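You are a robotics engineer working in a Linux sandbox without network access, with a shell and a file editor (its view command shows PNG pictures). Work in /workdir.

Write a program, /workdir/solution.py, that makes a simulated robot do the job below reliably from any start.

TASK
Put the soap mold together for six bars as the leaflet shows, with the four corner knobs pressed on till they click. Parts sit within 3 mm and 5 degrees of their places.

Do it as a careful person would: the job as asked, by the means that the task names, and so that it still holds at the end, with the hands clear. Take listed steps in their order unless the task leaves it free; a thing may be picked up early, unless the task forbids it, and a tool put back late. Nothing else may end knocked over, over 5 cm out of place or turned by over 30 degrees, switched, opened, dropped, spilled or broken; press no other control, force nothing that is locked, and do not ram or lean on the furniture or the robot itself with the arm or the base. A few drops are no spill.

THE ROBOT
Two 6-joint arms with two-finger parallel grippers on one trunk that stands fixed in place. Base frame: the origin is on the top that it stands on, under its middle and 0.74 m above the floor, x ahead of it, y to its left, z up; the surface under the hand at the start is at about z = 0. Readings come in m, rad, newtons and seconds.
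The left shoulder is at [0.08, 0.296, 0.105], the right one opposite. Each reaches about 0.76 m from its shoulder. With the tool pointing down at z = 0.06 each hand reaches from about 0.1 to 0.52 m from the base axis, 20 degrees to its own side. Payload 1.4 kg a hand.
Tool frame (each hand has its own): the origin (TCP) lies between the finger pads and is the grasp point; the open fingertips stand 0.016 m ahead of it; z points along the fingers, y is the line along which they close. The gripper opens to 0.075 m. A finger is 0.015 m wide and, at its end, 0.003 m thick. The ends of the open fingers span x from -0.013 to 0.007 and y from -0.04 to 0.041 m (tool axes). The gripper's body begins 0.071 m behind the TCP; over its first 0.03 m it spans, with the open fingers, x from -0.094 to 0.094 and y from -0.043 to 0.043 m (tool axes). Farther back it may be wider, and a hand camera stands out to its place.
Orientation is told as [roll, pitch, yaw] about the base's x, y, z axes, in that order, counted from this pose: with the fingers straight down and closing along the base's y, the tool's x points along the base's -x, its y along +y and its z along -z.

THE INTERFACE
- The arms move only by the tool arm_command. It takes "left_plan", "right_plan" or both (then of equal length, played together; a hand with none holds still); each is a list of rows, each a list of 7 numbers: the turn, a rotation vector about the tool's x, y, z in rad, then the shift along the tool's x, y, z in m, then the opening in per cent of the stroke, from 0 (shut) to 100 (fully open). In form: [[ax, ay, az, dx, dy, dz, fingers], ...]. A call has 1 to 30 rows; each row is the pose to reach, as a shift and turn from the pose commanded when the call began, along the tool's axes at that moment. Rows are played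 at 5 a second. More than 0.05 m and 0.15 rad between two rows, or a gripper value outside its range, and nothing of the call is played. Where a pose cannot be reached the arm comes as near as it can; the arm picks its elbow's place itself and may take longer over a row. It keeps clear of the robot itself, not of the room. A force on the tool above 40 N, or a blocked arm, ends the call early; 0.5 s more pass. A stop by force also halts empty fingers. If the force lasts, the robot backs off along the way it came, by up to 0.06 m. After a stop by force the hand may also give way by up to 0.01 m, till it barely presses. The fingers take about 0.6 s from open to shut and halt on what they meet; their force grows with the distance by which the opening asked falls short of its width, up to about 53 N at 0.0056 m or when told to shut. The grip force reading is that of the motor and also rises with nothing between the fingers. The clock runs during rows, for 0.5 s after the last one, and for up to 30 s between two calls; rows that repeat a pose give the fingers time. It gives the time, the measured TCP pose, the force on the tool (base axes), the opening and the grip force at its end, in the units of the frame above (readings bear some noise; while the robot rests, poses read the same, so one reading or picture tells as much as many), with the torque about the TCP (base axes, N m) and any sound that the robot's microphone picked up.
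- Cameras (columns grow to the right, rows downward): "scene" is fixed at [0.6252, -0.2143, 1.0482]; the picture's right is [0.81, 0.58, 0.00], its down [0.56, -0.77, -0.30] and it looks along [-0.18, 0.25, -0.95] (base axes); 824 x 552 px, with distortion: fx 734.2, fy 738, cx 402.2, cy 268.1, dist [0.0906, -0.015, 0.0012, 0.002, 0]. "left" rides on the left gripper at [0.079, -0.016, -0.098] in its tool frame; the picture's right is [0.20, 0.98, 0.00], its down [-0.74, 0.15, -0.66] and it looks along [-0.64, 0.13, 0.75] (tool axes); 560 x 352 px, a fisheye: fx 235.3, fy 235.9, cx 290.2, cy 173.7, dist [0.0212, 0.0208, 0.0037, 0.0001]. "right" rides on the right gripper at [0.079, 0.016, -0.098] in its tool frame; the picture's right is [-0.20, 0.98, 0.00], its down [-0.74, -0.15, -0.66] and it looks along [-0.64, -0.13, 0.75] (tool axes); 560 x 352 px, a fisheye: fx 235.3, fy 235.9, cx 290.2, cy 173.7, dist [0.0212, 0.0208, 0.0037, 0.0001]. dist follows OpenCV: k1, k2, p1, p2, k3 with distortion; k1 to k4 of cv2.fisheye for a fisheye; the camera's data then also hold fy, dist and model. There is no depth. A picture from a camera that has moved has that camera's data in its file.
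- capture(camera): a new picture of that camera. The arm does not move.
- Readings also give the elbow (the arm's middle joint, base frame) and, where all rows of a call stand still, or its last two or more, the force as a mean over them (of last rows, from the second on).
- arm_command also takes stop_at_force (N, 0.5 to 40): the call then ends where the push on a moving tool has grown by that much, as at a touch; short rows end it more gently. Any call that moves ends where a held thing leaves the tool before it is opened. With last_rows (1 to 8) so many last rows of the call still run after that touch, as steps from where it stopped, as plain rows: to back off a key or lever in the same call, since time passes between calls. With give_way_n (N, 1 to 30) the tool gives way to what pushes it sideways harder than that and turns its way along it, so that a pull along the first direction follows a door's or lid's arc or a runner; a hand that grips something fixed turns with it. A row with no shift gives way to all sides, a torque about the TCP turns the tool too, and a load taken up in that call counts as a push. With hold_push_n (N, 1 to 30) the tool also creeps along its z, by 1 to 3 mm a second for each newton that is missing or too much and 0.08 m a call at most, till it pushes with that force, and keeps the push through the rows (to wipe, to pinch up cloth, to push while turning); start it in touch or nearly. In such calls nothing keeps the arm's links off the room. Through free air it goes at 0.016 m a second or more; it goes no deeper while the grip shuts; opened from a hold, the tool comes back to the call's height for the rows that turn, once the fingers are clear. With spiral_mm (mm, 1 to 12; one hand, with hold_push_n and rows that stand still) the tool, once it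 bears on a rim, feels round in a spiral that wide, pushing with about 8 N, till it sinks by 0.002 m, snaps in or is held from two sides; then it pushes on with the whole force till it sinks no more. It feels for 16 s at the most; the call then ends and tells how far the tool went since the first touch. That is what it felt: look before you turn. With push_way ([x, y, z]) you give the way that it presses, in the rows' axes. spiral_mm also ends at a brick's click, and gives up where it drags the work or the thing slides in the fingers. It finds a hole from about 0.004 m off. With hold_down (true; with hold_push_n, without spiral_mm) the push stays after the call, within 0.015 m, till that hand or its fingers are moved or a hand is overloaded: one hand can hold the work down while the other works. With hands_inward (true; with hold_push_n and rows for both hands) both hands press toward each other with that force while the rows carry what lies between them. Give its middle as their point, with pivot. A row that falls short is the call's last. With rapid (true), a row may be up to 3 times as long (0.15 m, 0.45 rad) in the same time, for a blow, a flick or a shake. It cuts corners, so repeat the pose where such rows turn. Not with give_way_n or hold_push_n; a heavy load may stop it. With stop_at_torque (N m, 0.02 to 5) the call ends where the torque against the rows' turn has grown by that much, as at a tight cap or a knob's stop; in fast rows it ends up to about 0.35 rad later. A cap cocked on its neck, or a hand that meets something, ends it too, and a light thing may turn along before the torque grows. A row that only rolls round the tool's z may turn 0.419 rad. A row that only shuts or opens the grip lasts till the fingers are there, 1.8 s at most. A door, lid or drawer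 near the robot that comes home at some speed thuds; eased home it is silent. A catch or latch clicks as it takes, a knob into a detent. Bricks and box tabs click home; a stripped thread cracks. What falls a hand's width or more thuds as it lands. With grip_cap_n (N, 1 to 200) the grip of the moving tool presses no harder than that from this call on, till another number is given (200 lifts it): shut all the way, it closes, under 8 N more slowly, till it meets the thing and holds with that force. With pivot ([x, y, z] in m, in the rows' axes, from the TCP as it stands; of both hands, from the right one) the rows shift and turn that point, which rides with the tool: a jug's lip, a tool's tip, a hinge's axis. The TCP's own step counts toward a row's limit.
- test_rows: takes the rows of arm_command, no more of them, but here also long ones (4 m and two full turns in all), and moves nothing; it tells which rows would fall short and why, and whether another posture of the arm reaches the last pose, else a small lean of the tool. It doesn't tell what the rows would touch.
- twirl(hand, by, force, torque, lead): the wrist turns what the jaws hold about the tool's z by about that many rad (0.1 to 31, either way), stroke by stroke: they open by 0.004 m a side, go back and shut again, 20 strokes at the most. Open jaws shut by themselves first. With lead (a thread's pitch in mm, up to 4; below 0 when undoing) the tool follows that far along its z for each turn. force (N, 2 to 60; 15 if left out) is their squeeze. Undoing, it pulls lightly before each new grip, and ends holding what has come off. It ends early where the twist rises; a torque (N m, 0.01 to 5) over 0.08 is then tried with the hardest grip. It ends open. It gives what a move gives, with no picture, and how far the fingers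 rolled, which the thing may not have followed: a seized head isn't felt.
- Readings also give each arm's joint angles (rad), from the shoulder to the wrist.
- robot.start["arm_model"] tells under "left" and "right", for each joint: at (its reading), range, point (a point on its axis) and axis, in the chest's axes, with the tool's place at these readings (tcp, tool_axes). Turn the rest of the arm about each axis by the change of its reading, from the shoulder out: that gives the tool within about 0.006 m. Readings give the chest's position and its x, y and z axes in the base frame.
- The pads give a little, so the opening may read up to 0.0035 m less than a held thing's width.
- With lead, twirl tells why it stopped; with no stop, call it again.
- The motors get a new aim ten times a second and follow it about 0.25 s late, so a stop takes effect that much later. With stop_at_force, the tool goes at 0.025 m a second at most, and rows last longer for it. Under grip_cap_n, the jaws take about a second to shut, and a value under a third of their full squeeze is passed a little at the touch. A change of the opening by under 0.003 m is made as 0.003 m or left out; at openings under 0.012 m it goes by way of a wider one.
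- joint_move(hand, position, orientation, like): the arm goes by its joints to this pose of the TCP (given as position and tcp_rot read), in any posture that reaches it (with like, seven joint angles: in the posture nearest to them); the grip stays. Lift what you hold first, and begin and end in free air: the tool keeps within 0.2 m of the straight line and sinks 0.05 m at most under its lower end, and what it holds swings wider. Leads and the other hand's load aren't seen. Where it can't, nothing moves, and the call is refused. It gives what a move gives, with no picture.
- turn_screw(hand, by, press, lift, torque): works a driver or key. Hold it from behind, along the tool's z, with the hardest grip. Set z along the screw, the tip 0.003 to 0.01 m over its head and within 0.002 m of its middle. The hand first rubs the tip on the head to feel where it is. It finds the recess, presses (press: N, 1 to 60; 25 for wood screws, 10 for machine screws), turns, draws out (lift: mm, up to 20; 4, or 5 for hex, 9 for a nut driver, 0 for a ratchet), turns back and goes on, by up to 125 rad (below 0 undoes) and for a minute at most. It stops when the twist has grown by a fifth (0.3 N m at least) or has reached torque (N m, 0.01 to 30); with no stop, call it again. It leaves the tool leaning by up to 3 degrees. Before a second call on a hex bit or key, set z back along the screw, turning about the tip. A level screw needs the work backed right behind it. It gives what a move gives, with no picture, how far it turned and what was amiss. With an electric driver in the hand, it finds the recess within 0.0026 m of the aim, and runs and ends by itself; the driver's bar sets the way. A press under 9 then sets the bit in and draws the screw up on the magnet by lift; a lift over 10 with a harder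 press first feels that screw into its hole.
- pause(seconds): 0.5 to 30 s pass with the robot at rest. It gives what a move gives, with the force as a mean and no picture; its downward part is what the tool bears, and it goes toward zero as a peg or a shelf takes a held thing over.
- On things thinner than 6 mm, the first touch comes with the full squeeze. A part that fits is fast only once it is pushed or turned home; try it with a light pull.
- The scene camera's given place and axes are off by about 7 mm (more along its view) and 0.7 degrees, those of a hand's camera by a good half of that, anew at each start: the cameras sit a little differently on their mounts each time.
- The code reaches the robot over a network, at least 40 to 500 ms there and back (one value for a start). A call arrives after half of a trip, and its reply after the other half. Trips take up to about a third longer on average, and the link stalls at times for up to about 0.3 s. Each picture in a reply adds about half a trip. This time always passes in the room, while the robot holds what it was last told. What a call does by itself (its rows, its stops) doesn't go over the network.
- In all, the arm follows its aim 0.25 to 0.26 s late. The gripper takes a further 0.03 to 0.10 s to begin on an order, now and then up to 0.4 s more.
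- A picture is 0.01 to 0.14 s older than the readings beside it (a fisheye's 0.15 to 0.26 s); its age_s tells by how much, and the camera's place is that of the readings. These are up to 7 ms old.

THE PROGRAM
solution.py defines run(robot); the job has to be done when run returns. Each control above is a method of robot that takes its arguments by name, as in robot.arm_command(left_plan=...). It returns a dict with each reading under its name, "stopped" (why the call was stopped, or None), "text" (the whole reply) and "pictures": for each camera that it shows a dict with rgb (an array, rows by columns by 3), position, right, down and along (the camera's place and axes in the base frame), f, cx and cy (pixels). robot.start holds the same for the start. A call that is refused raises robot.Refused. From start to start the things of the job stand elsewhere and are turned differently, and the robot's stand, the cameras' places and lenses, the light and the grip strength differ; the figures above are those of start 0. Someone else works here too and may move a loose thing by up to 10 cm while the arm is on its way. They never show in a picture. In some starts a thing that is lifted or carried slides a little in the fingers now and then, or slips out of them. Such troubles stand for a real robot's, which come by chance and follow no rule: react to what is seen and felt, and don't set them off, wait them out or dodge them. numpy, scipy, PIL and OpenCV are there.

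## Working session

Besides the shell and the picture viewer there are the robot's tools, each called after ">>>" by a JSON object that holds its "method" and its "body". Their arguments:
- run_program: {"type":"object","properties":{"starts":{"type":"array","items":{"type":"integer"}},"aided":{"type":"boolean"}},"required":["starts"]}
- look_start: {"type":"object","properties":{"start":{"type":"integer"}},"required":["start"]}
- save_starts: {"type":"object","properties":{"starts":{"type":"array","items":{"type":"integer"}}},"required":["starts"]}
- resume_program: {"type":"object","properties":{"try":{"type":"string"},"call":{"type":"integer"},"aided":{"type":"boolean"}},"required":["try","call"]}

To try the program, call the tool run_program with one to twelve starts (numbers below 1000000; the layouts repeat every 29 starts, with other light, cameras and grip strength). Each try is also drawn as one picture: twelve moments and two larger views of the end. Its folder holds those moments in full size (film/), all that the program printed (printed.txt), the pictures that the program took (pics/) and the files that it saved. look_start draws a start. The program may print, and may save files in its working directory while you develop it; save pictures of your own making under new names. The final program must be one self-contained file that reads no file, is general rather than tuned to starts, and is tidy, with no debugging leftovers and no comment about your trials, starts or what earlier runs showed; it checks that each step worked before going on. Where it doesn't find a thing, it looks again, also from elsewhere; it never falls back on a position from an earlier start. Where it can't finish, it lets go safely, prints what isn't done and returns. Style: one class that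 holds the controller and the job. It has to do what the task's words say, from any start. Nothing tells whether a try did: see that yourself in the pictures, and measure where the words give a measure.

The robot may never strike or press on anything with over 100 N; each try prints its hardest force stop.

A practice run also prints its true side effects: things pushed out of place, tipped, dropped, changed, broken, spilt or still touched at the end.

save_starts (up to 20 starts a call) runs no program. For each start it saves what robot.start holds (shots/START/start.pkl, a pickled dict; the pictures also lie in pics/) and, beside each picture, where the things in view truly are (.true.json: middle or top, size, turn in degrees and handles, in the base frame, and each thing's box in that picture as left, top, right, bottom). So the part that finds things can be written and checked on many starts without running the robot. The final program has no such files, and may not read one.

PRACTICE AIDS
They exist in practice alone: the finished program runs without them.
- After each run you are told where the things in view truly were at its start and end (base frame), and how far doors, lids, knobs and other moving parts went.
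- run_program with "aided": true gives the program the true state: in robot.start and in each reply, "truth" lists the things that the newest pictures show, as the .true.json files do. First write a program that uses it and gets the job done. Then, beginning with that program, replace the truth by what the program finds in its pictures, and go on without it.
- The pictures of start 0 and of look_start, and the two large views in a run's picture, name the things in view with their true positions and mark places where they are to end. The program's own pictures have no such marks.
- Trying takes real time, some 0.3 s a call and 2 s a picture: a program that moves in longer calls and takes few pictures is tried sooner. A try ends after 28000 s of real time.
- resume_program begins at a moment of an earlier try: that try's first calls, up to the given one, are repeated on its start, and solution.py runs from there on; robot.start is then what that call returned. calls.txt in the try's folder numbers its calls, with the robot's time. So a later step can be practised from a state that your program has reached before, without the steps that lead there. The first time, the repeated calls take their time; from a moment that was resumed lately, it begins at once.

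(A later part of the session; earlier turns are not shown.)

```bash
cd /workdir; cat src/a_head.py
```

```text
"""Puts the six-bar soap mold together: long walls, short walls, long divider, cross dividers, corner knobs.

Everything the cameras see is matched edge by edge against a model of the parts. One Kalman filter holds the poses
of the things together with the errors of the arms and cameras, so each look also calibrates the arm that took it.
"""
from itertools import product
from types import SimpleNamespace as Data

import cv2
import numpy as np
from numpy.linalg import inv, norm
from scipy.spatial.transform import Rotation

MM, DEG = 1e-3, np.pi / 180
X, Y, Z = 0, 1, 2
EYE = np.eye(4)
SIGNS = (-1, 1)


def mesh(*ranges):
    """All combinations of the values, one a row."""
    return np.array(list(product(*ranges)), float)


def piecewise(function, rows, size=400):
    """Applies a function to many rows a few at a time, which spares memory."""
    return np.concatenate([function(rows[first:first + size]) for first in range(0, max(len(rows), 1), size)])


# ---------------------------------------------------------------- poses (all of these also take stacks of poses)

def shift(x=0., y=0., z=0.):
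    place = np.stack(np.broadcast_arrays(x, y, z), -1)
    pose = np.tile(EYE, place.shape[:-1] + (1, 1))
    pose[..., :3, 3] = place
    return pose


def spin(axis, angle):
    pose = np.tile(EYE, np.shape(angle) + (1, 1))
    i, j = (axis + 1) % 3, (axis + 2) % 3
    pose[..., i, i] = pose[..., j, j] = np.cos(angle)
    pose[..., j, i] = np.sin(angle)
    pose[..., i, j] = -pose[..., j, i]
    return pose


def planar(x, y, yaw, z=0.):
    return shift(x, y, z) @ spin(Z, yaw)


def from_vector(vector):
    """The pose that a rotation vector followed by a position stands for."""
    pose = shift(*np.moveaxis(vector[..., 3:], -1, 0))
    pose[..., :3, :3] = Rotation.from_rotvec(vector[..., :3]).as_matrix()
    return pose


def to_vector(pose):
    return np.concatenate([Rotation.from_matrix(pose[..., :3, :3]).as_rotvec(), pose[..., :3, 3]], -1)


def carry(pose, points):
    return points @ pose[..., :3, :3].swapaxes(-1, -2) + pose[..., None, :3, 3]


def yaw_of(pose):
    return np.arctan2(pose[..., 1, 0], pose[..., 0, 0])


def level(pose):
    return planar(*pose[:2, 3], yaw_of(pose))


def wrap(angle, period=2 * np.pi):
    return (angle + period / 2) % period - period / 2


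def between(start, end, share):
    """Poses on the straight way from start to end."""
    return start @ from_vector(np.multiply.outer(share, to_vector(inv(start) @ end)))


def spread(turn, move):
    """Standard deviations of a pose, from degrees about and millimetres along its axes."""
    return np.r_[np.broadcast_to(turn, 3) * DEG, np.broadcast_to(move, 3) * MM]


# ---------------------------------------------------------------- the arms

SIDE, OTHER = {'left': 1, 'right': -1}, {'left': 'right', 'right': 'left'}
FEET = np.array([(0.06, 0.3, 0), (0.06, -0.3, 0), (0, 0, 0)])
BODY = [(FEET[2] + [0.015, 0, 0], FEET[2] + [-0.13, 0, 0.6], 0.048)] + [rod for foot in FEET[:2] for rod in (
    (foot, foot + [0, 0, 0.106], 0.068), (foot + [0, -0.073, 0.031], foot + [0, 0.073, 0.031], 0.05))]
DOWN = np.diag([-1., 1., -1., 1.])
AXES = [Z, Y, Y, Y, X, Z]
LINKS = [shift(0.02), shift(z=0.264), shift(-0.06, 0, 0.245), shift(z=0.074), shift(z=0.0353), shift(0.044, 0, 0.131)]
LOWEST = np.array([-2.57, -1.53, 0.33, -1.53, -1.53, -2.05])
HIGHEST = np.array([2.57, 2.05, 3.05, 1.53, 1.53, 2.05])
STIFFNESS = np.array([80, 80, 80, 10, 10, 10])


def root_of(hand):
    return np.array([0.06, 0.3 * SIDE[hand], 0.105])


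def pointing(yaw, tilt):
    """The tool turned to a heading and tipped that far forward from straight down."""
    return spin(Z, yaw) @ spin(Y, -np.asarray(tilt)) @ DOWN


def arm_frames(hand, joints):
    """The frames of the six joints and of the tool."""
    pose, frames = shift(*root_of(hand)), []
    for index, (axis, link) in enumerate(zip(AXES, LINKS)):
        frames.append(pose @ spin(axis, joints[..., index]))
        pose = frames[-1] @ link
    return np.stack(frames + [pose], -3)


def joints_for(hand, pose):
    """Elbow-up joint angles for a tool pose; out of reach, those of the stretched arm."""
    wrist = pose[..., :3, 3] - 0.1663 * pose[..., :3, Z] - 0.044 * pose[..., :3, X] - root_of(hand)
    heading = np.arctan2(wrist[..., Y], wrist[..., X])
    turn = spin(Z, -heading) @ pose
    pitch = np.arctan2(turn[..., 0, 2], turn[..., 2, 2]) % (2 * np.pi)
    out = np.hypot(wrist[..., X], wrist[..., Y]) - 0.02 - 0.074 * np.sin(pitch)
    up = wrist[..., Z] - 0.074 * np.cos(pitch)
    upper, fore = 0.264, np.hypot(0.245, 0.06)
    bend = np.arccos(np.clip((out ** 2 + up ** 2 - upper ** 2 - fore ** 2) / (2 * upper * fore), -1, 1))
    shoulder = np.arctan2(out, up) - np.arctan2(fore * np.sin(bend), upper + fore * np.cos(bend))
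    elbow = bend + np.arctan2(0.06, 0.245)
    return np.stack([heading, shoulder, elbow, pitch - shoulder - elbow, -np.arcsin(np.clip(turn[..., 1, 2], -1, 1)),
                     np.arctan2(turn[..., 1, 0], turn[..., 1, 1])], -1)


def windup(hand, joints, point, force):
    """How far the soft joints have to be commanded beyond their place to push with a force at a point."""
    links = arm_frames(hand, joints)
    return np.cross(links[range(6), :3, AXES], point - links[:6, :3, 3]) @ force / STIFFNESS


def slack(joints):
    """How far the tightest joint is from its limit; the elbow counts half, as it straightens fast."""
    return np.minimum((joints - LOWEST) * [1, 1, 0.5, 1, 1, 1], HIGHEST - joints).min(-1)


def gripper_boxes(gap):
    """The fingers, slice by slice, and the gripper's body, in the tool frame."""
    slices = ((16, 6, -6, 3), (6, -6, -16, 6), (-6, -18, -26, 11), (-18, -30, -36, 17), (-30, -44, -48, 24),
              (-44, -60, -54, 25))
    fingers = [(far, 8, side * gap / MM / 2, side * (gap / MM / 2 + thick), back, front)
               for front, back, far, thick in slices for side in SIGNS]
    return as_boxes(fingers + [(-94, 7, -45, 45, -100, -60)])


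def arm_balls(hand, joints, gap):
    """Balls that cover an arm: their middles and radii, the fingers' first."""
    fingers = [(x, side * (gap / MM / 2 + y), z, radius) for side in SIGNS for x, y, z, radius in
               ((-5, 1.5, 13, 3.7), (5, 1.5, 13, 3.7), (-5, 2, 3, 5), (3, 2, 3, 5), (-12, 4, -10, 7), (1, 4, -10, 7),
                (-22, 7, -24, 10), (-2, 7, -24, 10), (-34, 12, -44, 15), (-8, 12, -44, 15))]
    body = [ball for side in SIGNS for ball in
            ((-90, 44 * side, -66, 14), (-72, 24 * side, -84, 28), (-20, 24 * side, -84, 28))]
    camera = [(81, -16 * SIDE[hand], -101, 22), (45, -10 * SIDE[hand], -105, 14), (-44, 0, -128, 40)]
    links = {6: fingers + body + camera, 4: [(0, 0, 0, 42)], 3: [(0, 0, 0, 42)],
             2: [(0, 0, 0, 50), (-55, 0, 60, 42), (-60, 0, 120, 36), (-60, 0, 180, 36)],
             1: [(0, 0, 130, 42), (0, 0, 195, 42)]}
    frames = arm_frames(hand, joints)
    middles = [carry(frames[..., link, :, :], np.array(balls)[:, :3] * MM) for link, balls in links.items()]
    return np.concatenate(middles, -2), np.array([ball[3] for balls in links.values() for ball in balls]) * MM


# ---------------------------------------------------------------- shapes (dimensions in millimetres)

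def as_boxes(rows):
    """Rows of (x, x, y, y, z, z) as pairs of lowest and highest corners in metres."""
    return np.sort(np.array(rows, float).reshape(-1, 3, 2), 2).swapaxes(1, 2) * MM


def along_lines(lines, step=MM):
    """Points along line segments, with the step from each to the next."""
    points, steps = [], []
    for start, end in lines:
        count = max(1, round(norm(end - start) / step))
        points.append(start + np.outer((np.arange(count) + 0.5) / count, end - start))
        steps.append(np.tile((end - start) / count, (count, 1)))
    return np.concatenate(points), np.concatenate(steps)


def solid(rows, plain=()):
    """A union of boxes with points on its edges. The plain boxes only hide and obstruct."""
    boxes, unit, lines = as_boxes(rows), np.eye(3, dtype=bool), []
    for (low, high), axis in product(boxes, range(3)):
        for pick in product((False, True), repeat=2):
            start = np.where(np.insert(pick, axis, False), high, low)
            lines.append((start, np.where(unit[axis], high, start)))
    points, steps = along_lines(lines)
    across = np.roll(steps > 0, 1, 1), np.roll(steps > 0, 2, 1)
    filled = 0
    for a, b in product(SIGNS, SIGNS):
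        probe = (points + 0.1 * MM * (a * across[0] + b * across[1]))[:, None]
        filled = filled + ((probe > boxes[:, 0]) & (probe < boxes[:, 1])).all(2).any(1)
    edge = filled % 2 == 1
    return Data(points=points[edge], steps=steps[edge], boxes=as_boxes(list(rows) + list(plain)), kind='solid')


def wireframe(lines, rows=()):
    points, steps = along_lines(np.array(lines, float).reshape(-1, 2, 3) * MM)
    return Data(points=points, steps=steps, boxes=as_boxes(rows), kind='wire')


def plate(thickness, *bands):
    """An upright plate along x, standing on z = 0, from bands (x, x, z, z) that are mirrored about its middle."""
    shape = solid([(side * x0, side * x1, -thickness / 2, thickness / 2, z0, z1)
                   for x0, x1, z0, z1 in bands for side in SIGNS])
    shape.half = shape.boxes[..., X].max()
    shape.thickness, shape.inside = thickness * MM, mesh(np.linspace(-0.8, 0.8, 25) * shape.half, [0], range(5, 46, 5))
    shape.inside[:, Z] *= MM
    return shape


def base_shape():
    rows, pins = [(-110, 110, -76, 76, 3, 22)], []
    fins = [(3.9 * side, 7.1 * side) for side in SIGNS]
    post = [(-6, 10, -6, 10)] + [(-14, -6, *fin) for fin in fins] + [(*fin, -14, -6) for fin in fins]
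    for a, b in product(SIGNS, SIGNS):
        rows += [(a * (90 + x0), a * (90 + x1), b * (56 + y0), b * (56 + y1), 22, 72.5) for x0, x1, y0, y1 in post]
        pins.append((a * 87, a * 93, b * 53, b * 59, 72.5, 83))
    return solid(rows, pins)


def leaflet_shape():
    """The leaflet's easel: the outline of its printed face, and steps that enclose it."""
    corners = [(-212, -90, 3), (212, -90, 3), (212, 62, 262), (-212, 62, 262)]
    steps = [(-212, 212, -97 + 147 * z / 265, 97, z, z + 26.5) for z in np.arange(10) * 26.5]
    return wireframe([corners[i - 1] + corners[i] for i in range(4)], steps)


def finger_shape(hand):
    """The outline of the open fingers as their own camera sees it."""
    lines = np.array([(-0.3, 37, 15.4, -51.3, 39.2, -48.8), (7.6, 40.8, 9, 7.3, 45.4, -15.2),
                      (7.8, 45.4, -15.4, 7.7, 61.5, -53.9), (-1.9, -34.5, 11.6, -42.1, -36.4, -34.4),
                      (8.8, -37.8, 7.9, 8.1, -42.2, -12.6), (8.8, -41, -12.6, 8.6, -55.4, -46.6),
                      (7.4, -57.9, -47, 7.8, -57.9, -67.1), (6.5, -14.1, -63.7, 5.7, -2.7, -63.5),
                      (-0.9, 0.6, -70.2, -0.9, 28.7, -70.2), (9.7, 36.7, 9.1, 9.6, 39.3, 9.5),
                      (9.3, -37.6, 9.7, 8.9, -34.5, 10.3)])
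    return wireframe(lines * np.tile([1, -SIDE[hand], 1], 2))


FLOOR, POST_TOP, BOARD_TOP = 22 * MM, 72.5 * MM, 10 * MM
KNOB_RADIUS, KNOB_HALF = 14.5 * MM, 8.5 * MM
WIDTH, MIDDLE = 50 * MM, shift(z=25 * MM)
POSTS = np.array([(a * 90 * MM, b * 56 * MM, POST_TOP) for a, b in product(SIGNS, SIGNS)])
KNOB = Data(boxes=as_boxes([(-13.5, 13.5, -7, 7, -8.5, 8.5), (-7, 7, -13.5, 13.5, -8.5, 8.5),
                            (-11, 11, -11, 11, -8.5, 8.5)]), kind='knob', thickness=2 * KNOB_RADIUS)
KNOBS = [f'knob {index}' for index in range(4)]
PLATES = {
    'long wall': plate(6, (0, 83, 0, 35.7), (0, 26.35, 35.7, 50), (31.65, 83, 35.7, 50)),
    'short wall': plate(6, (0, 49, 0, 35.7), (2.65, 49, 35.7, 50)),
    'long divider': plate(4, (0, 86.3, 0, 24.6), (0, 26.4, 24.6, 50), (31.6, 86.3, 24.6, 50), (86.3, 93, 36.3, 50)),
    'cross divider': plate(4, (2.65, 52.15, 0, 25.8), (0, 52.15, 25.8, 50), (52.15, 59, 36.3, 50), (0, 16.8, 50, 70))}
STANDS = {
    'long board': [(kind, planar(0, y * MM, 0, BOARD_TOP)) for kind, y in
                   (('long wall', -65), ('long wall', 5), ('long divider', 75))],
    'short board': [(kind, planar(x * MM, 45 * MM, 90 * DEG, BOARD_TOP)) for kind, x in
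                    (('short wall', -72), ('short wall', -20), ('cross divider', 32), ('cross divider', 84))]}
SEATS = {
    'long wall': [planar(0, side * 56 * MM, 0, FLOOR) for side in SIGNS],
    'short wall': [planar(side * 90 * MM, 0, 90 * DEG, FLOOR) for side in SIGNS],
    'long divider': [planar(0, 0, 0, FLOOR)],
    'cross divider': [planar(side * 29 * MM, 0, 90 * DEG, FLOOR) for side in SIGNS],
    'knob': [shift(*post + [0, 0, KNOB_HALF]) for post in POSTS]}


def clips_of(part):
    """The board that a plate comes on, and its pose there."""
    board = 'long board' if part.startswith('long') else 'short board'
    return board, STANDS[board][int(part[-1])][1]


def board_shape(name):
    """A parts board with the clips that its plates stand in."""
    rows = [(-115, 115, -120, 120, 0, 10)]
    for (kind, stand), a, b in product(STANDS[name], SIGNS, SIGNS):
        half = PLATES[kind].thickness / MM / 2
        clip = np.array([(a * 27.4, b * (half + 1.4), 0), (a * 42.6, b * (half + 7.2), 14)])
        rows.append((carry(stand, clip * MM) / MM).T.round(3).ravel())
    return solid(rows)


def knob_outline(eye):
    """Points on the edges of a knob that is seen from the eye, with their steps."""
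    angles = np.linspace(0, 2 * np.pi, 90, endpoint=False)
    outward = np.c_[np.cos(angles), np.sin(angles), 0 * angles]
    radius, half = KNOB_RADIUS - 0.3 * MM, KNOB_HALF - 0.4 * MM  # its rims are rounded
    near = outward @ eye > radius
    points, steps = [], []
    for side in SIGNS:
        rim = outward[near | (side * eye[Z] > half)]
        points.append(radius * rim + [0, 0, side * half])
        steps.append(np.cross([0, 0, MM], rim))
    for flank in radius * outward[near != np.roll(near, 1)]:
        more = along_lines([(flank - [0, 0, half], flank + [0, 0, half])])
        points.append(more[0])
        steps.append(more[1])
    return np.concatenate(points), np.concatenate(steps)


def knob_height(tilt):
    """How high a knob's middle is over what it rests on."""
    return KNOB_RADIUS * abs(np.sin(tilt)) + KNOB_HALF * abs(np.cos(tilt))


def hidden(points, eye, boxes, skin=0.2 * MM):
    """Which of the points the boxes hide from the eye."""
    def crossed(ends, boxes):
        ray = (eye - ends)[:, None] + 1e-12
        a, b = (boxes[:, 0] + skin - ends[:, None]) / ray, (boxes[:, 1] - skin - ends[:, None]) / ray
        enter, leave = np.minimum(a, b).max(2), np.maximum(a, b).min(2)
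        return ((enter < leave) & (leave > 0) & (enter < 1)).any(1)

    suspect = crossed(points, np.array([[boxes[:, 0].min(0), boxes[:, 1].max(0)]]))
    suspect[suspect] = crossed(points[suspect], boxes)
    return suspect


def eclipsed(points, eye, middles, radii):
    """Which of the points some balls hide from the eye, or nearly so."""
    rays, ends = points - eye, middles - eye
    share = np.clip(rays @ ends.T / (rays ** 2).sum(1)[:, None], 0, 1)
    return (norm(share[..., None] * rays[:, None] - ends, axis=2) < radii + 8 * MM).any(1)


def distance_to(boxes, points):
    """Signed distance from each point to the nearest box."""
    beyond = np.maximum(boxes[:, 0] - points[..., None, :], points[..., None, :] - boxes[:, 1])
    return (norm(np.maximum(beyond, 0), axis=-1) + np.minimum(beyond.max(-1), 0)).min(-1)


def distance_to_rod(points, start, end):
    share = np.clip((points - start) @ (end - start) / norm(end - start) ** 2, 0, 1)
    return norm(points - start - share[..., None] * (end - start), axis=-1)


# ---------------------------------------------------------------- pictures

def camera_pose(shot):
    pose = shift(*shot['position'])
    pose[:3, :3] = Rotation.from_matrix(np.c_[shot['right'], shot['down'], shot['along']]).as_matrix()
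    return pose


def develop(camera, shot):
    """A picture with its lens data and a smoothed copy in which dark and bright edges weigh more alike."""
    rgb = np.asarray(shot['rgb'], np.float32)
    return Data(camera=camera, lens=shot, rgb=rgb, size=np.array(rgb.shape[1::-1]), wanted=True, gaps=None, odds={},
                smooth=cv2.GaussianBlur(rgb, (0, 0), 0.7))


def project(picture, points):
    """Pixels of points that are given in the camera's frame."""
    lens = picture.lens
    k = lens['dist']
    x, y, z = np.moveaxis(points, -1, 0)
    if lens['model'] == 'fisheye':
        radius = np.hypot(x, y) + 1e-9
        angle = np.arctan2(radius, z)
        square = np.minimum(angle * angle, 2.5)
        scale = angle * (1 + square * (k[0] + square * (k[1] + square * (k[2] + square * k[3])))) / radius
        u, v = x * scale, y * scale
    else:
        x, y = x / np.maximum(z, 1e-3), y / np.maximum(z, 1e-3)
        square = np.minimum(x * x + y * y, 1.5)
        scale = 1 + square * (k[0] + square * (k[1] + square * k[4]))
        u = x * scale + 2 * k[2] * x * y + k[3] * (square + 2 * x * x)
        v = y * scale + k[2] * (square + 2 * y * y) + 2 * k[3] * x * y
    return np.stack([lens['f'] * u + lens['cx'], lens['fy'] * v + lens['cy']], -1)


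def in_view(picture, pixels):
    inside = ((pixels > 2) & (pixels < picture.size - 3)).all(-1)
    if picture.lens['model'] == 'fisheye':
        inside &= norm(pixels - [picture.lens['cx'], picture.lens['cy']], axis=-1) < 1.15 * picture.lens['f']
    return inside


def sample(image, pixels, how=cv2.INTER_LINEAR):
    return cv2.remap(image, pixels.astype(np.float32), None, how, borderMode=cv2.BORDER_REPLICATE)


def nearest_edges(picture, pixels, normals, reach):
    """For each pixel, how far along its normal the best edge lies, and how clear that edge is (0 to 1)."""
    offsets = np.arange(-reach - 1, reach + 1.01, 0.5)
    line = pixels[:, None] + offsets[:, None] * normals[:, None]
    tangent = normals[:, None, ::-1] * [1, -1]
    profile = sum(sample(picture.smooth, line + side * tangent, cv2.INTER_CUBIC) for side in (-1, 0, 1)) / 3
    slope = np.sqrt(((profile[:, 2:] - profile[:, :-2]) ** 2).mean(2))
    before, peak, after, offsets = slope[:, :-2], slope[:, 1:-1], slope[:, 2:], offsets[2:-2]
    merit = np.where((peak > before) & (peak >= after), np.sqrt(peak), 0) * np.exp(-(offsets / reach) ** 2 / 0.72)
    best = np.arange(len(pixels)), merit.argmax(1)
    fine = 0.25 * (before - after)[best] / np.minimum((before - 2 * peak + after)[best], -1e-6)
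    clear = np.clip((peak[best] - 1) / 5, 0, 1) * (merit[best] > 0)
    return offsets[best[1]] + np.clip(fine, -0.5, 0.5), clear


def edge_gaps(picture):
    """For eight directions of the normal, each pixel's distance to the next wanted edge of about that direction."""
    if picture.gaps is None:
        image = cv2.GaussianBlur(picture.smooth, (0, 0), 0.8)
        dx, dy = cv2.Sobel(image, -1, 1, 0), cv2.Sobel(image, -1, 0, 1)
        edges = (cv2.Canny(dx.astype(np.int16), dy.astype(np.int16), 14, 32, L2gradient=True) > 0) & picture.wanted
        angle = np.arctan2(2 * (dx * dy).sum(2), (dx * dx - dy * dy).sum(2)) / 2
        picture.gaps = np.stack([
            cv2.distanceTransform(np.uint8(~edges | (abs(wrap(angle - k * np.pi / 8, np.pi)) > 0.36)), cv2.DIST_L2, 3)
            for k in range(8)])
    return picture.gaps


def edge_odds(picture, blur, pixels, normals):
    """How much nearer than usual some pixels are to an edge that has about their normal."""
    if blur not in picture.odds:
        near = np.exp(-0.5 * (np.minimum(edge_gaps(picture), 50) / blur) ** 2)
        picture.odds[blur] = np.float16(near - 0.7 * np.stack([cv2.blur(layer, (41, 41)) for layer in near]))
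    sector = np.int32(np.round(np.arctan2(normals[..., 1], normals[..., 0]) * 8 / np.pi)) % 8
    column, row = np.moveaxis(np.int32(np.clip(pixels + 0.5, 0, picture.size - 1)), -1, 0)
    return np.float32(picture.odds[blur][sector, row, column]) * in_view(picture, pixels)


def changed(picture, before):
    """Where a picture differs from an earlier one of the same view."""
    change = cv2.GaussianBlur(abs(picture.smooth - before.smooth).max(2), (0, 0), 1.5)
    return change > 2 * np.median(change) + 5


def plate_support(picture, shape, views, blur):
    """How well a picture's edges bear out the outline of a plate's face, for many poses of it before the camera."""
    face, views = np.flatnonzero(shape.points[:, Y] > 0.499 * shape.thickness)[::5], np.float32(views)
    pixels, ahead = (project(picture, carry(views, np.float32(shape.points[face] + step)))
                     for step in (0, shape.steps[face]))
    normals = (ahead - pixels)[..., ::-1] * [-1, 1]
    lengths = norm(normals, axis=-1) + 1e-9
    facing = abs((views[:, :3, Y] * views[:, :3, 3]).sum(1)) / norm(views[:, :3, 3], axis=1)
    return (edge_odds(picture, blur, pixels, normals) * lengths).mean(1) / lengths.max(1) * np.minimum(0.7 + facing, 1)


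def colour_cues(rgb, table):
    """How much each pixel looks like the boards' wood, the walls' green, white plastic or print, and how dark."""
    red, green, blue = np.moveaxis(np.float32(rgb / table), -1, 0) + 0.05
    grey = np.minimum(green, 1.15 * blue)
    paper = cv2.morphologyEx(grey, cv2.MORPH_CLOSE, np.ones((9, 9)))
    return {'wood': np.clip(np.minimum(red - blue, 4 * (red - green) + 0.2) / red / 0.4, 0, 1),
            'green': np.clip((green - np.maximum(red, blue)) / green / 0.12, 0, 1),
            'white': np.clip(np.log(np.minimum(red, grey)), -0.1, 0.5),
            'print': np.clip((paper - grey) / paper / 0.15 - 0.3, 0, 1) * np.clip((paper - 0.95) / 0.15, 0, 1),
            'dark': -np.log(np.maximum(red, np.maximum(green, blue)))}


def rim_pattern(cue, height, half_x, half_y, width=0.015):
    """Patches (cue, height, x, y, half sizes, weight) that favour a rectangle which has the cue and ends there."""
    return [patch for side, out in product(SIGNS, SIGNS) for patch in (
        (cue, height, side * (half_x + out * width / 2), 0, width / 2, half_y, -out / 4),
        (cue, height, 0, side * (half_y + out * width / 2), half_x, width / 2, -out / 4))]


def board_pattern(name):
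    walls = [(stand[:2, 3], abs(stand[:2, X]) * PLATES[kind].half + 0.006) for kind, stand in STANDS[name]
             if 'wall' in kind]
    return rim_pattern('wood', BOARD_TOP, 0.115, 0.12) + [('green', 0.045, *at, *half, 0.3) for at, half in walls]


PATTERNS = {
    'base': rim_pattern('white', FLOOR, 0.11, 0.076) + [('print', FLOOR, 0, 0, 0.12, 0.09, -0.5)],
    'long board': board_pattern('long board'),
    'short board': board_pattern('short board'),
    'leaflet': [('white', 0, 0, -0.09 - out * 0.01, 0.21, 0.01, -out) for out in SIGNS]
    + [('print', 0, 0, -0.135, 0.21, 0.04, -3)]
    + [patch for z in (0.03, 0.06, 0.09, 0.15, 0.2) for patch in (
        ('print', z, 0, 0.555 * z - 0.097, 0.2, 0.016, 1), ('print', z, -0.24, 0.555 * z - 0.097, 0.025, 0.016, -0.2),
        ('print', z, 0.24, 0.555 * z - 0.097, 0.025, 0.016, -0.2))]}
SHAPES = {'base': base_shape(), 'long board': board_shape('long board'), 'short board': board_shape('short board'),
          'leaflet': leaflet_shape()}
VAGUE = dict.fromkeys(SHAPES, spread((0.05, 0.05, 4), (6, 6, 0.2))) | {'leaflet': spread((1, 0.3, 4), (30, 25, 3))}
SCENE_ERROR, JOINT_ERROR = spread(0.6, (6, 6, 12)), np.full(6, 2.2 * DEG)
PLAY, TOOL_PLAY = np.full(6, 0.3 * DEG), spread(0.1, 0.8)
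IN_CLIPS = spread((1.5, 0.1, 0.5), (1.5, 0.6, 0.1))
GRIPPED = spread((0.8, 0.4, 0.8), (0.8, 1, 0.8))
SLIPPED, SLID = spread((2, 5, 2), (4, 1, 4)), spread((1, 12, 1), (12, 0.5, 15))
IN_HAND, CREEP = spread((0.2, 0.05, 0.2), 0.2), spread((0, 0, 0.1), (0.2, 0.2, 0))
GOOD_FIT, SURE_FIT = 0.45, 0.6

# ---------------------------------------------------------------- grips

TILTS = np.arange(25, 56, 5) * DEG
GRIP_AT = {'long wall': -0.048, 'short wall': -0.016, 'long divider': -0.05, 'cross divider': -0.03}
EDGE_AT = {'long wall': (0.012, 0.068), 'short wall': (0.026, 0.037), 'long divider': (0.012, 0.07),
           'cross divider': (0.041,)}
HALF_TURNS = spin(Z, np.array([0, np.pi]))
HOVER = 0.075
COMFORT = 0.2
PRESS_TILTS = np.arange(10, 36, 5) * DEG
KNOB_TILTS = np.arange(-35, 46, 5) * DEG
ANY_TILTS = np.arange(-130, 131, 10) * DEG
HEADINGS = np.arange(0, 360, 15) * DEG
KNOB_GAP, TIGHT_GAP, EDGE_GAP, FACE_GAP = 0.046, 0.037, 0.066, 0.026
SPARE = 0.026
LEAN = 11 * DEG
FETCH_ZONE = as_boxes([(-115, 190, -110, 110, 0, 10), (-115, 115, -120, 120, 0, 10)])
SHELF, CORNER = 0.6, np.array([1.1, 0.42, 0])
FOLDED, PEERING = (-0.55, 1.4, 1.35, 0, 0), (-0.3, 1.76, 1.41, 0, 0)


def plate_grips(kind):
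    """Tool poses in a plate's frame, by end and tilt. From there the hand camera sees along the plate."""
    return HALF_TURNS[:, None] @ shift(GRIP_AT[kind], 0, 0.042) @ pointing(0, TILTS)


def loose_grips(kind):
    """All tool poses in a plate's frame that may pick it up: by its faces from top or foot, or by its long edges."""
    shape = PLATES[kind]
    places = [side * x for x in EDGE_AT[kind] + (GRIP_AT[kind],) for side in SIGNS]
    x, roll, tilt = mesh(places, np.arange(4) * np.pi / 2, np.arange(-35, 56, 10) * DEG).T
    by_faces = abs(np.cos(roll)) > 0.5
    depth = np.where(by_faces, 17 * MM, -shape.thickness / 2 - 2 * MM)
    tips = shift(4 * MM * np.sign(-tilt), 0, -16 * MM) * ~by_faces[:, None, None] + EYE * by_faces[:, None, None]
    grips = MIDDLE @ spin(X, roll) @ shift(x, 0, depth) @ pointing(0, tilt) @ tips
    return np.concatenate(HALF_TURNS[:, None] @ grips)


def by_edges(grip):
    """Whether the fingers close on a plate's edges."""
    return abs(grip[..., Z, Y]) > 0.7


def well_held(kind, grips):
    """Whether tool poses in a plate's frame are near enough to the usual grips to put it into the mold."""
    off = inv(plate_grips(kind).reshape(-1, 4, 4)) @ grips[..., None, :, :]
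    aligned = (off[..., Z, Z] > np.cos(8 * DEG)) & (off[..., X, X] > 0)
    return (aligned & (norm(off[..., :3, 3], axis=-1) < 0.014)).any(-1)


def heading_to(hand, places):
    away = places - root_of(hand)
    return np.arctan2(away[..., Y], away[..., X])


def pinching(places, headings, tilts, depth=3 * MM):
    """Tool poses that have the middle of a knob that deep between the fingertips."""
    return shift(*np.moveaxis(places, -1, 0)) @ pointing(headings, tilts) @ shift(-2 * MM, 0, depth - 16 * MM)


def backed(tools, distance):
    """Tool poses drawn back by about a distance, half along the fingers and half upward in their plane."""
    return tools @ shift(distance / 2 * tools[..., Z, X], 0, distance / 2 * (tools[..., Z, Z] - 1))


def rim_of(name):
    """Points round the foot of the base or of a board."""
    low, high = SHAPES[name].boxes[0]
    corners = np.array([(low[X], low[Y]), (high[X], low[Y]), (high[X], high[Y]), (low[X], high[Y])])
    corners = np.c_[corners, np.full(4, 0.008)]
    return np.r_[corners, along_lines(zip(corners, np.roll(corners, 1, 0)), 0.025)[0]]


def pushed(board, length, turn, steps=8):
    """Where a board slides, step by step, when it is pushed at its back and steered round by a turn at first."""
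    poses, step = [board], length / steps
    for turned in np.diff(np.clip(turn, *np.outer(SIGNS, 6 * step * np.arange(steps + 1)))):
        poses.append(poses[-1] @ planar(step, step * turned / 2, turned))
    return np.array(poses)


def towed(base, post, moves, steps=8):
    """Where the base slides, step by step, while a post is moved straight: by (x, y, sense of the grip's twist)."""
    grip, yaw, poses = carry(base, post[None])[:, :2], np.full(len(moves), yaw_of(base)), []
    step = moves[:, :2] / steps
    for _ in range(steps):
        lever = spin(Z, yaw)[:, :2, :2] @ post[:2]
        trail = (lever[:, X] * step[:, Y] - lever[:, Y] * step[:, X]) / (0.13 ** 2 + post[:2] @ post[:2])
        yaw, grip = yaw + 1.1 * trail + 1.54 * moves[:, 2] * norm(step, axis=1), grip + step
        poses.append(planar(*grip.T, yaw) @ shift(-post[X], -post[Y]))
    return np.stack(poses, 1)
```

```bash
cd /workdir; sed -n 1,270p src/b_see.py
```

```text
# ---------------------------------------------------------------- the robot and its job

OPEN = 0.075
CELL = 0.005
FLAT = (0.05, 0.05)


class MoldAssembler:
    """Sees, moves and does the job. Frames are named: the hands, their cameras and the things."""

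    def __init__(self, robot):
        self.robot, self.reading = robot, robot.start
        self.random = np.random.default_rng(0)
        self.state, self.cov, self.frames = np.zeros(0), np.zeros((0, 0)), {}
        self.joints, self.offsets, self.plays, self.seen_from = {}, {}, {}, {}
        self.command, self.opening, self.widths, self.trim, self.homes, self.adrift = {}, {}, {}, {}, {}, set()
        self.barred, self.tried, self.spotted_from, self.heard = {hand: [] for hand in SIDE}, [], None, ''
        self.board_home = self.unchecked = self.orderly = None
        self.tows = self.pushes = self.setbacks = self.misses = 0
        shots = robot.start['pictures']
        self.add('scene', None, camera_pose(shots['scene']), SCENE_ERROR)
        for hand in SIDE:
            self.joints[hand] = self.seen_from[hand] = joints_for(hand, self.read_pose(hand))
            self.offsets[hand], self.plays[hand] = self.allot(JOINT_ERROR), self.allot(PLAY)
            self.add(hand, None, EYE, TOOL_PLAY)
            self.add(hand + ' camera', hand, inv(self.read_pose(hand)) @ camera_pose(shots[hand]),
                     spread(0.4, (2.5, 2.5, 4)))

    # ------------------------------------------------------------ what is known

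    def allot(self, sigmas):
        """Adds unknowns to the filter and returns where they are."""
        start = len(self.state)
        self.state = np.r_[self.state, 0 * sigmas]
        self.cov = np.pad(self.cov, (0, len(sigmas)))
        self.cov[start:, start:] = np.diag(sigmas ** 2)
        return slice(start, len(self.state))

    def add(self, name, parent, pose, sigmas, shape=None):
        """Puts a frame at a pose in its parent, forgetting where it was."""
        if name not in self.frames:
            self.frames[name] = Data(slot=self.allot(sigmas), shape=shape)
        frame = self.frames[name]
        frame.parent, frame.rest, frame.shape = parent, pose, shape or frame.shape
        self.state[frame.slot] = self.cov[frame.slot] = self.cov[:, frame.slot] = 0
        self.doubt(name, sigmas)

    def doubt(self, name, sigmas, axes=EYE):
        """Makes a frame's pose less sure: about its own axes, and along them or some others that are given in it."""
        slot, root = self.frames[name].slot, np.diag(sigmas)
        root[3:] = axes[:3, :3] @ root[3:]
        self.cov[slot, slot] += root @ root.T

    def fade(self, slot, sigmas, keep):
        """Lets an error that comes and goes be forgotten in part."""
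        self.state[slot] *= keep
        self.cov[slot] *= keep
        self.cov[:, slot] *= keep
        self.cov[slot, slot] += np.diag(sigmas ** 2) * (1 - keep ** 2)

    def unlearn(self):
        """Forgets how the scene camera and the arms err, in case a false match has gone into that."""
        self.fade(self.frames['scene'].slot, SCENE_ERROR, 0)
        for hand in SIDE:
            self.fade(self.offsets[hand], JOINT_ERROR, 0)
        for name in set(SHAPES) & set(self.things()):
            self.add(name, None, level(self.pose(name)), VAGUE[name])

    def bias(self, hand):
        return self.state[self.offsets[hand]] + self.state[self.plays[hand]]

    def pose(self, name, within=None):
        return self.locate(name)[0] if within is None else inv(self.locate(within)[0]) @ self.locate(name)[0]

    def locate(self, name):
        """A frame's true pose, and the twist about the origin that each unknown gives it."""
        if name is None:
            return EYE, np.zeros((6, len(self.state)))
        frame = self.frames[name]
        pose, twists = self.locate(frame.parent)
        if name in SIDE:
            links = arm_frames(name, self.joints[name] + self.bias(name))
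            pose, axes = links[6], links[range(6), :3, AXES]
            screws = np.c_[axes, np.cross(links[:6, :3, 3], axes)]
            twists[:, self.offsets[name]] = twists[:, self.plays[name]] = screws.T
        pose = pose @ frame.rest @ from_vector(self.state[frame.slot])
        own = twists[:, frame.slot]
        own[:3, :3] = own[3:, 3:] = pose[:3, :3]
        own[3:, :3] = np.cross(pose[:3, 3], pose[:3, :3].T).T
        return pose, twists

    def things(self):
        return [name for name, frame in self.frames.items() if frame.shape and len(frame.shape.boxes)]

    def on(self, parent):
        return [name for name in self.things() if self.frames[name].parent == parent]

    def read_pose(self, hand):
        pose = shift(*self.reading[hand + '_position'])
        pose[:3, :3] = Rotation.from_euler('xyz', self.reading[hand + '_tcp_rot']).as_matrix()
        return pose @ DOWN

    def gap(self, hand):
        return self.reading[hand + '_finger_gap']

    # ------------------------------------------------------------ matching pictures

    def snap(self, camera):
        if camera in SIDE:
            keep = np.exp(-0.03 - norm(self.joints[camera] - self.seen_from[camera]) / 0.5)
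            self.fade(self.plays[camera], PLAY, keep)
            self.fade(self.frames[camera].slot, TOOL_PLAY, keep)
            self.seen_from[camera] = self.joints[camera]
        shot = self.robot.capture(camera=camera)['pictures'][camera]
        return develop(camera + ' camera' if camera in SIDE else camera, shot)

    def concealed(self, camera, points, owner=None):
        """Which points the things or the arms hide from a camera."""
        eye = self.pose(camera)[None, :3, 3]
        covers = [(name, self.frames[name].shape.boxes, 0.2 * MM) for name in self.things()
                  if name != owner or self.frames[name].shape.kind == 'solid']
        balls = [(np.linspace(start, end, 12), np.full(12, radius)) for start, end, radius in BODY[:1]]
        for hand in SIDE:
            joints = self.joints[hand] + self.bias(hand)
            middles, radii = arm_balls(hand, joints, self.gap(hand))
            balls.append((carry(arm_frames(hand, joints)[1], mesh([0], [0], [0, 0.065])), [0.05, 0.04]))
            if self.frames[camera].parent == hand:
                covers.append((hand, gripper_boxes(self.gap(hand) + 2 * MM), -1.5 * MM))
                middles, radii = middles[-6:], radii[-6:]
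            balls.append((middles, radii))
        gone = eclipsed(points, eye, *map(np.concatenate, zip(*balls)))
        for name, boxes, skin in covers:
            back = inv(self.pose(name))
            gone[~gone] = hidden(carry(back, points[~gone]), carry(back, eye)[0], boxes, skin)
        return gone

    def outline(self, picture, name):
        """Edge points of a thing that should show in the picture, some pixels apart, with their steps."""
        shape, view = self.frames[name].shape, self.pose(name, picture.camera)
        points, steps = knob_outline(inv(view)[:3, 3]) if shape is KNOB else (shape.points, shape.steps)
        pixels = project(picture, carry(view, points))
        pitch = norm(project(picture, carry(view, points + steps)) - pixels, axis=1)
        spacing = 1.5 if shape is KNOB else 4
        keep = in_view(picture, pixels) & (np.arange(len(points)) * 0.618034 % 1 < pitch / spacing)
        if len(shape.boxes):
            keep[keep] = ~self.concealed(picture.camera, carry(self.pose(name), points[keep]), name)
        return points[keep], steps[keep]

    def imaged(self, picture, name, points, steps):
        """Where edge points fall in the picture, their normals there, and how the unknowns move them in space."""
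        (pose, twists), (camera, camera_twists) = self.locate(name), self.locate(picture.camera)
        view = inv(camera) @ pose
        seen = carry(view, points)
        pixels = project(picture, seen)
        normals = (project(picture, carry(view, points + 0.1 * steps)) - pixels)[:, ::-1] * [-1, 1]
        twists = twists - camera_twists
        turns = camera[:3, :3].T @ twists[:3]
        moves = camera[:3, :3].T @ (twists[3:] + np.cross(twists[:3].T, camera[:3, 3]).T)
        return Data(seen=seen, pixels=pixels, normals=normals / (norm(normals, axis=1)[:, None] + 1e-12),
                    twists=np.r_[turns, moves])

    def guesses(self, picture, names):
        """States that lay the outlines near edges, evolved from all that the present doubt allows."""
        values, vectors = np.linalg.eigh(self.cov)
        root = vectors * np.sqrt(np.maximum(values, 0))
        seen, normals, motion = [], [], []
        for name in names:
            points, steps = self.outline(picture, name)
            some = self.random.permutation(len(points))[:max(60, 360 // len(names))]
            edge = self.imaged(picture, name, points[some], steps[some])
            twists = (edge.twists @ root).T
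            seen.append(edge.seen)
            normals.append(edge.normals)
            motion.append(np.cross(twists[:, None, :3], edge.seen) + twists[:, None, 3:])
        seen, normals, motion = np.concatenate(seen), np.concatenate(normals), np.concatenate(motion, 1)
        if len(seen) < 20:
            return []
        swing = (motion / norm(seen, axis=1)[:, None]).reshape(len(root), -1) * picture.lens['f'] / np.sqrt(len(seen))
        squares, basis = np.linalg.eigh(swing @ swing.T)
        if squares.max() < 1.5 ** 2:
            return []
        basis, sizes = basis[:, squares > 0.25], np.sqrt(squares[squares > 0.25])
        motion = np.float32(basis.T @ motion.reshape(len(root), -1))
        crowd = 1.3 * self.random.standard_normal((1500, len(sizes)))
        for grade in np.round(np.linspace(np.clip(np.log(sizes.max() / 3.75) / np.log(1.5), 0, 4), 0, 3)):
            for _ in range(4):
                pixels = project(picture, np.float32(seen) + (np.float32(crowd) @ motion).reshape(len(crowd), -1, 3))
                merit = 120 * edge_odds(picture, 1.5 ** (grade + 1), pixels, normals).mean(1) - (crowd ** 2).sum(1) / 2
                best = crowd[np.argsort(-merit)[:90]]
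                a, b, c = best[self.random.integers(len(best), size=(3, 400))]
                crowd = np.r_[best, a + 0.5 * (b - c)]
        distinct = []
        for one in best:
            if all(norm((one - other) * sizes) > 3 for other in distinct):
                distinct.append(one)
        return [self.state + root @ basis @ one for one in distinct[:3]]

    def refine(self, picture, names, start):
        """Pulls the outlines onto the picture's edges from a state. Leaves the filter as it was."""
        prior, self.state = self.state, start
        unit = np.eye(len(prior))
        for turn, reach in enumerate((4, 3, 3, 2, 2, 2)):
            if turn in (0, 3):
                outlines = {name: self.outline(picture, name) for name in names}
            fit = Data(information={}, quality={}, counts={}, score=0)
            pull = 0 * prior
            for name, (points, steps) in outlines.items():
                fit.counts[name], fit.quality[name] = len(points), 0
                if len(points) < 8:
                    continue
                edge = self.imaged(picture, name, points, steps)
                miss, clear = nearest_edges(picture, edge.pixels, edge.normals, reach)
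                slopes = np.stack([((project(picture, edge.seen + step) - edge.pixels) * edge.normals).sum(1) / 1e-5
                                   for step in 1e-5 * np.eye(3)], 1)
                slopes = np.c_[np.cross(edge.seen, slopes), slopes]
                weighted = slopes.T * clear / (1 + (miss / (0.35 * reach)) ** 2) / (0.5 * reach) ** 2
                fit.information[name] = edge.twists.T @ (weighted @ slopes) @ edge.twists
                pull += edge.twists.T @ (weighted @ miss)
                hits = np.sqrt(clear) * np.exp(-miss ** 2 / 1.6)
                fit.quality[name] = hits.mean()
                fit.score += 0.5 * (hits - 0.35).sum()
            information = sum(fit.information.values(), 0 * unit)
            gain = np.linalg.solve(information @ self.cov + unit, pull + information @ (self.state - prior))
            self.state = prior + self.cov @ gain
        fit.state, self.state = self.state, prior
        fit.score -= gain @ self.cov @ gain / 2
        return fit

    def match(self, picture, names):
        starts = [self.state] + self.guesses(picture, names)
        return max((self.refine(picture, names, start) for start in starts), key=lambda fit: fit.score)

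    def fitted(self, name, fit):
        """The pose that a fit gives to a thing which has no parent."""
        return self.frames[name].rest @ from_vector(fit.state[self.frames[name].slot])

    def fitting(self, fit):
        """The things that a fit is good for. The base and the boards calibrate the arms, so they have to fit better."""
        def overall(host):
            names = [name for name in fit.counts if host in (name, self.frames[name].parent)]
            whole = np.average([fit.quality[name] for name in names], 0, [fit.counts[name] + 1 for name in names])
            return max(fit.quality[host], whole)

        poor = {host for host in SHAPES if host in fit.counts and overall(host) < SURE_FIT - 0.02 * (self.setbacks + 1)}
        return [name for name in fit.counts
                if fit.quality[name] > GOOD_FIT and not poor & {name, self.frames[name].parent}]

    def learn(self, picture, names, fit=None):
        """Matches things in a picture, learns from those that fit and returns their names."""
        fit = fit or self.match(picture, names)
        good = self.fitting(fit)
        if good and any(name not in good for name in fit.information):
            fit = self.refine(picture, good, fit.state)
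        if good:
            information = sum(fit.information.values(), 0 * self.cov)
            cov = np.linalg.solve(self.cov @ information + np.eye(len(self.state)), self.cov)
            self.state, self.cov = fit.state, (cov + cov.T) / 2
        return good

    # ------------------------------------------------------------ searching the table

    def overhead(self, picture, cell=CELL):
        """Returns the table's grid and a function that lays a colour cue, as seen at some height, onto it."""
        grid = np.stack(np.meshgrid(np.arange(-0.1, 1.1, cell), np.arange(-0.5, 0.8, cell), indexing='ij'), -1)
        view = inv(self.pose(picture.camera))

        def lay(image, height):
            pixels = project(picture, carry(view, np.dstack([grid, np.full(grid.shape[:2], height)])))
```

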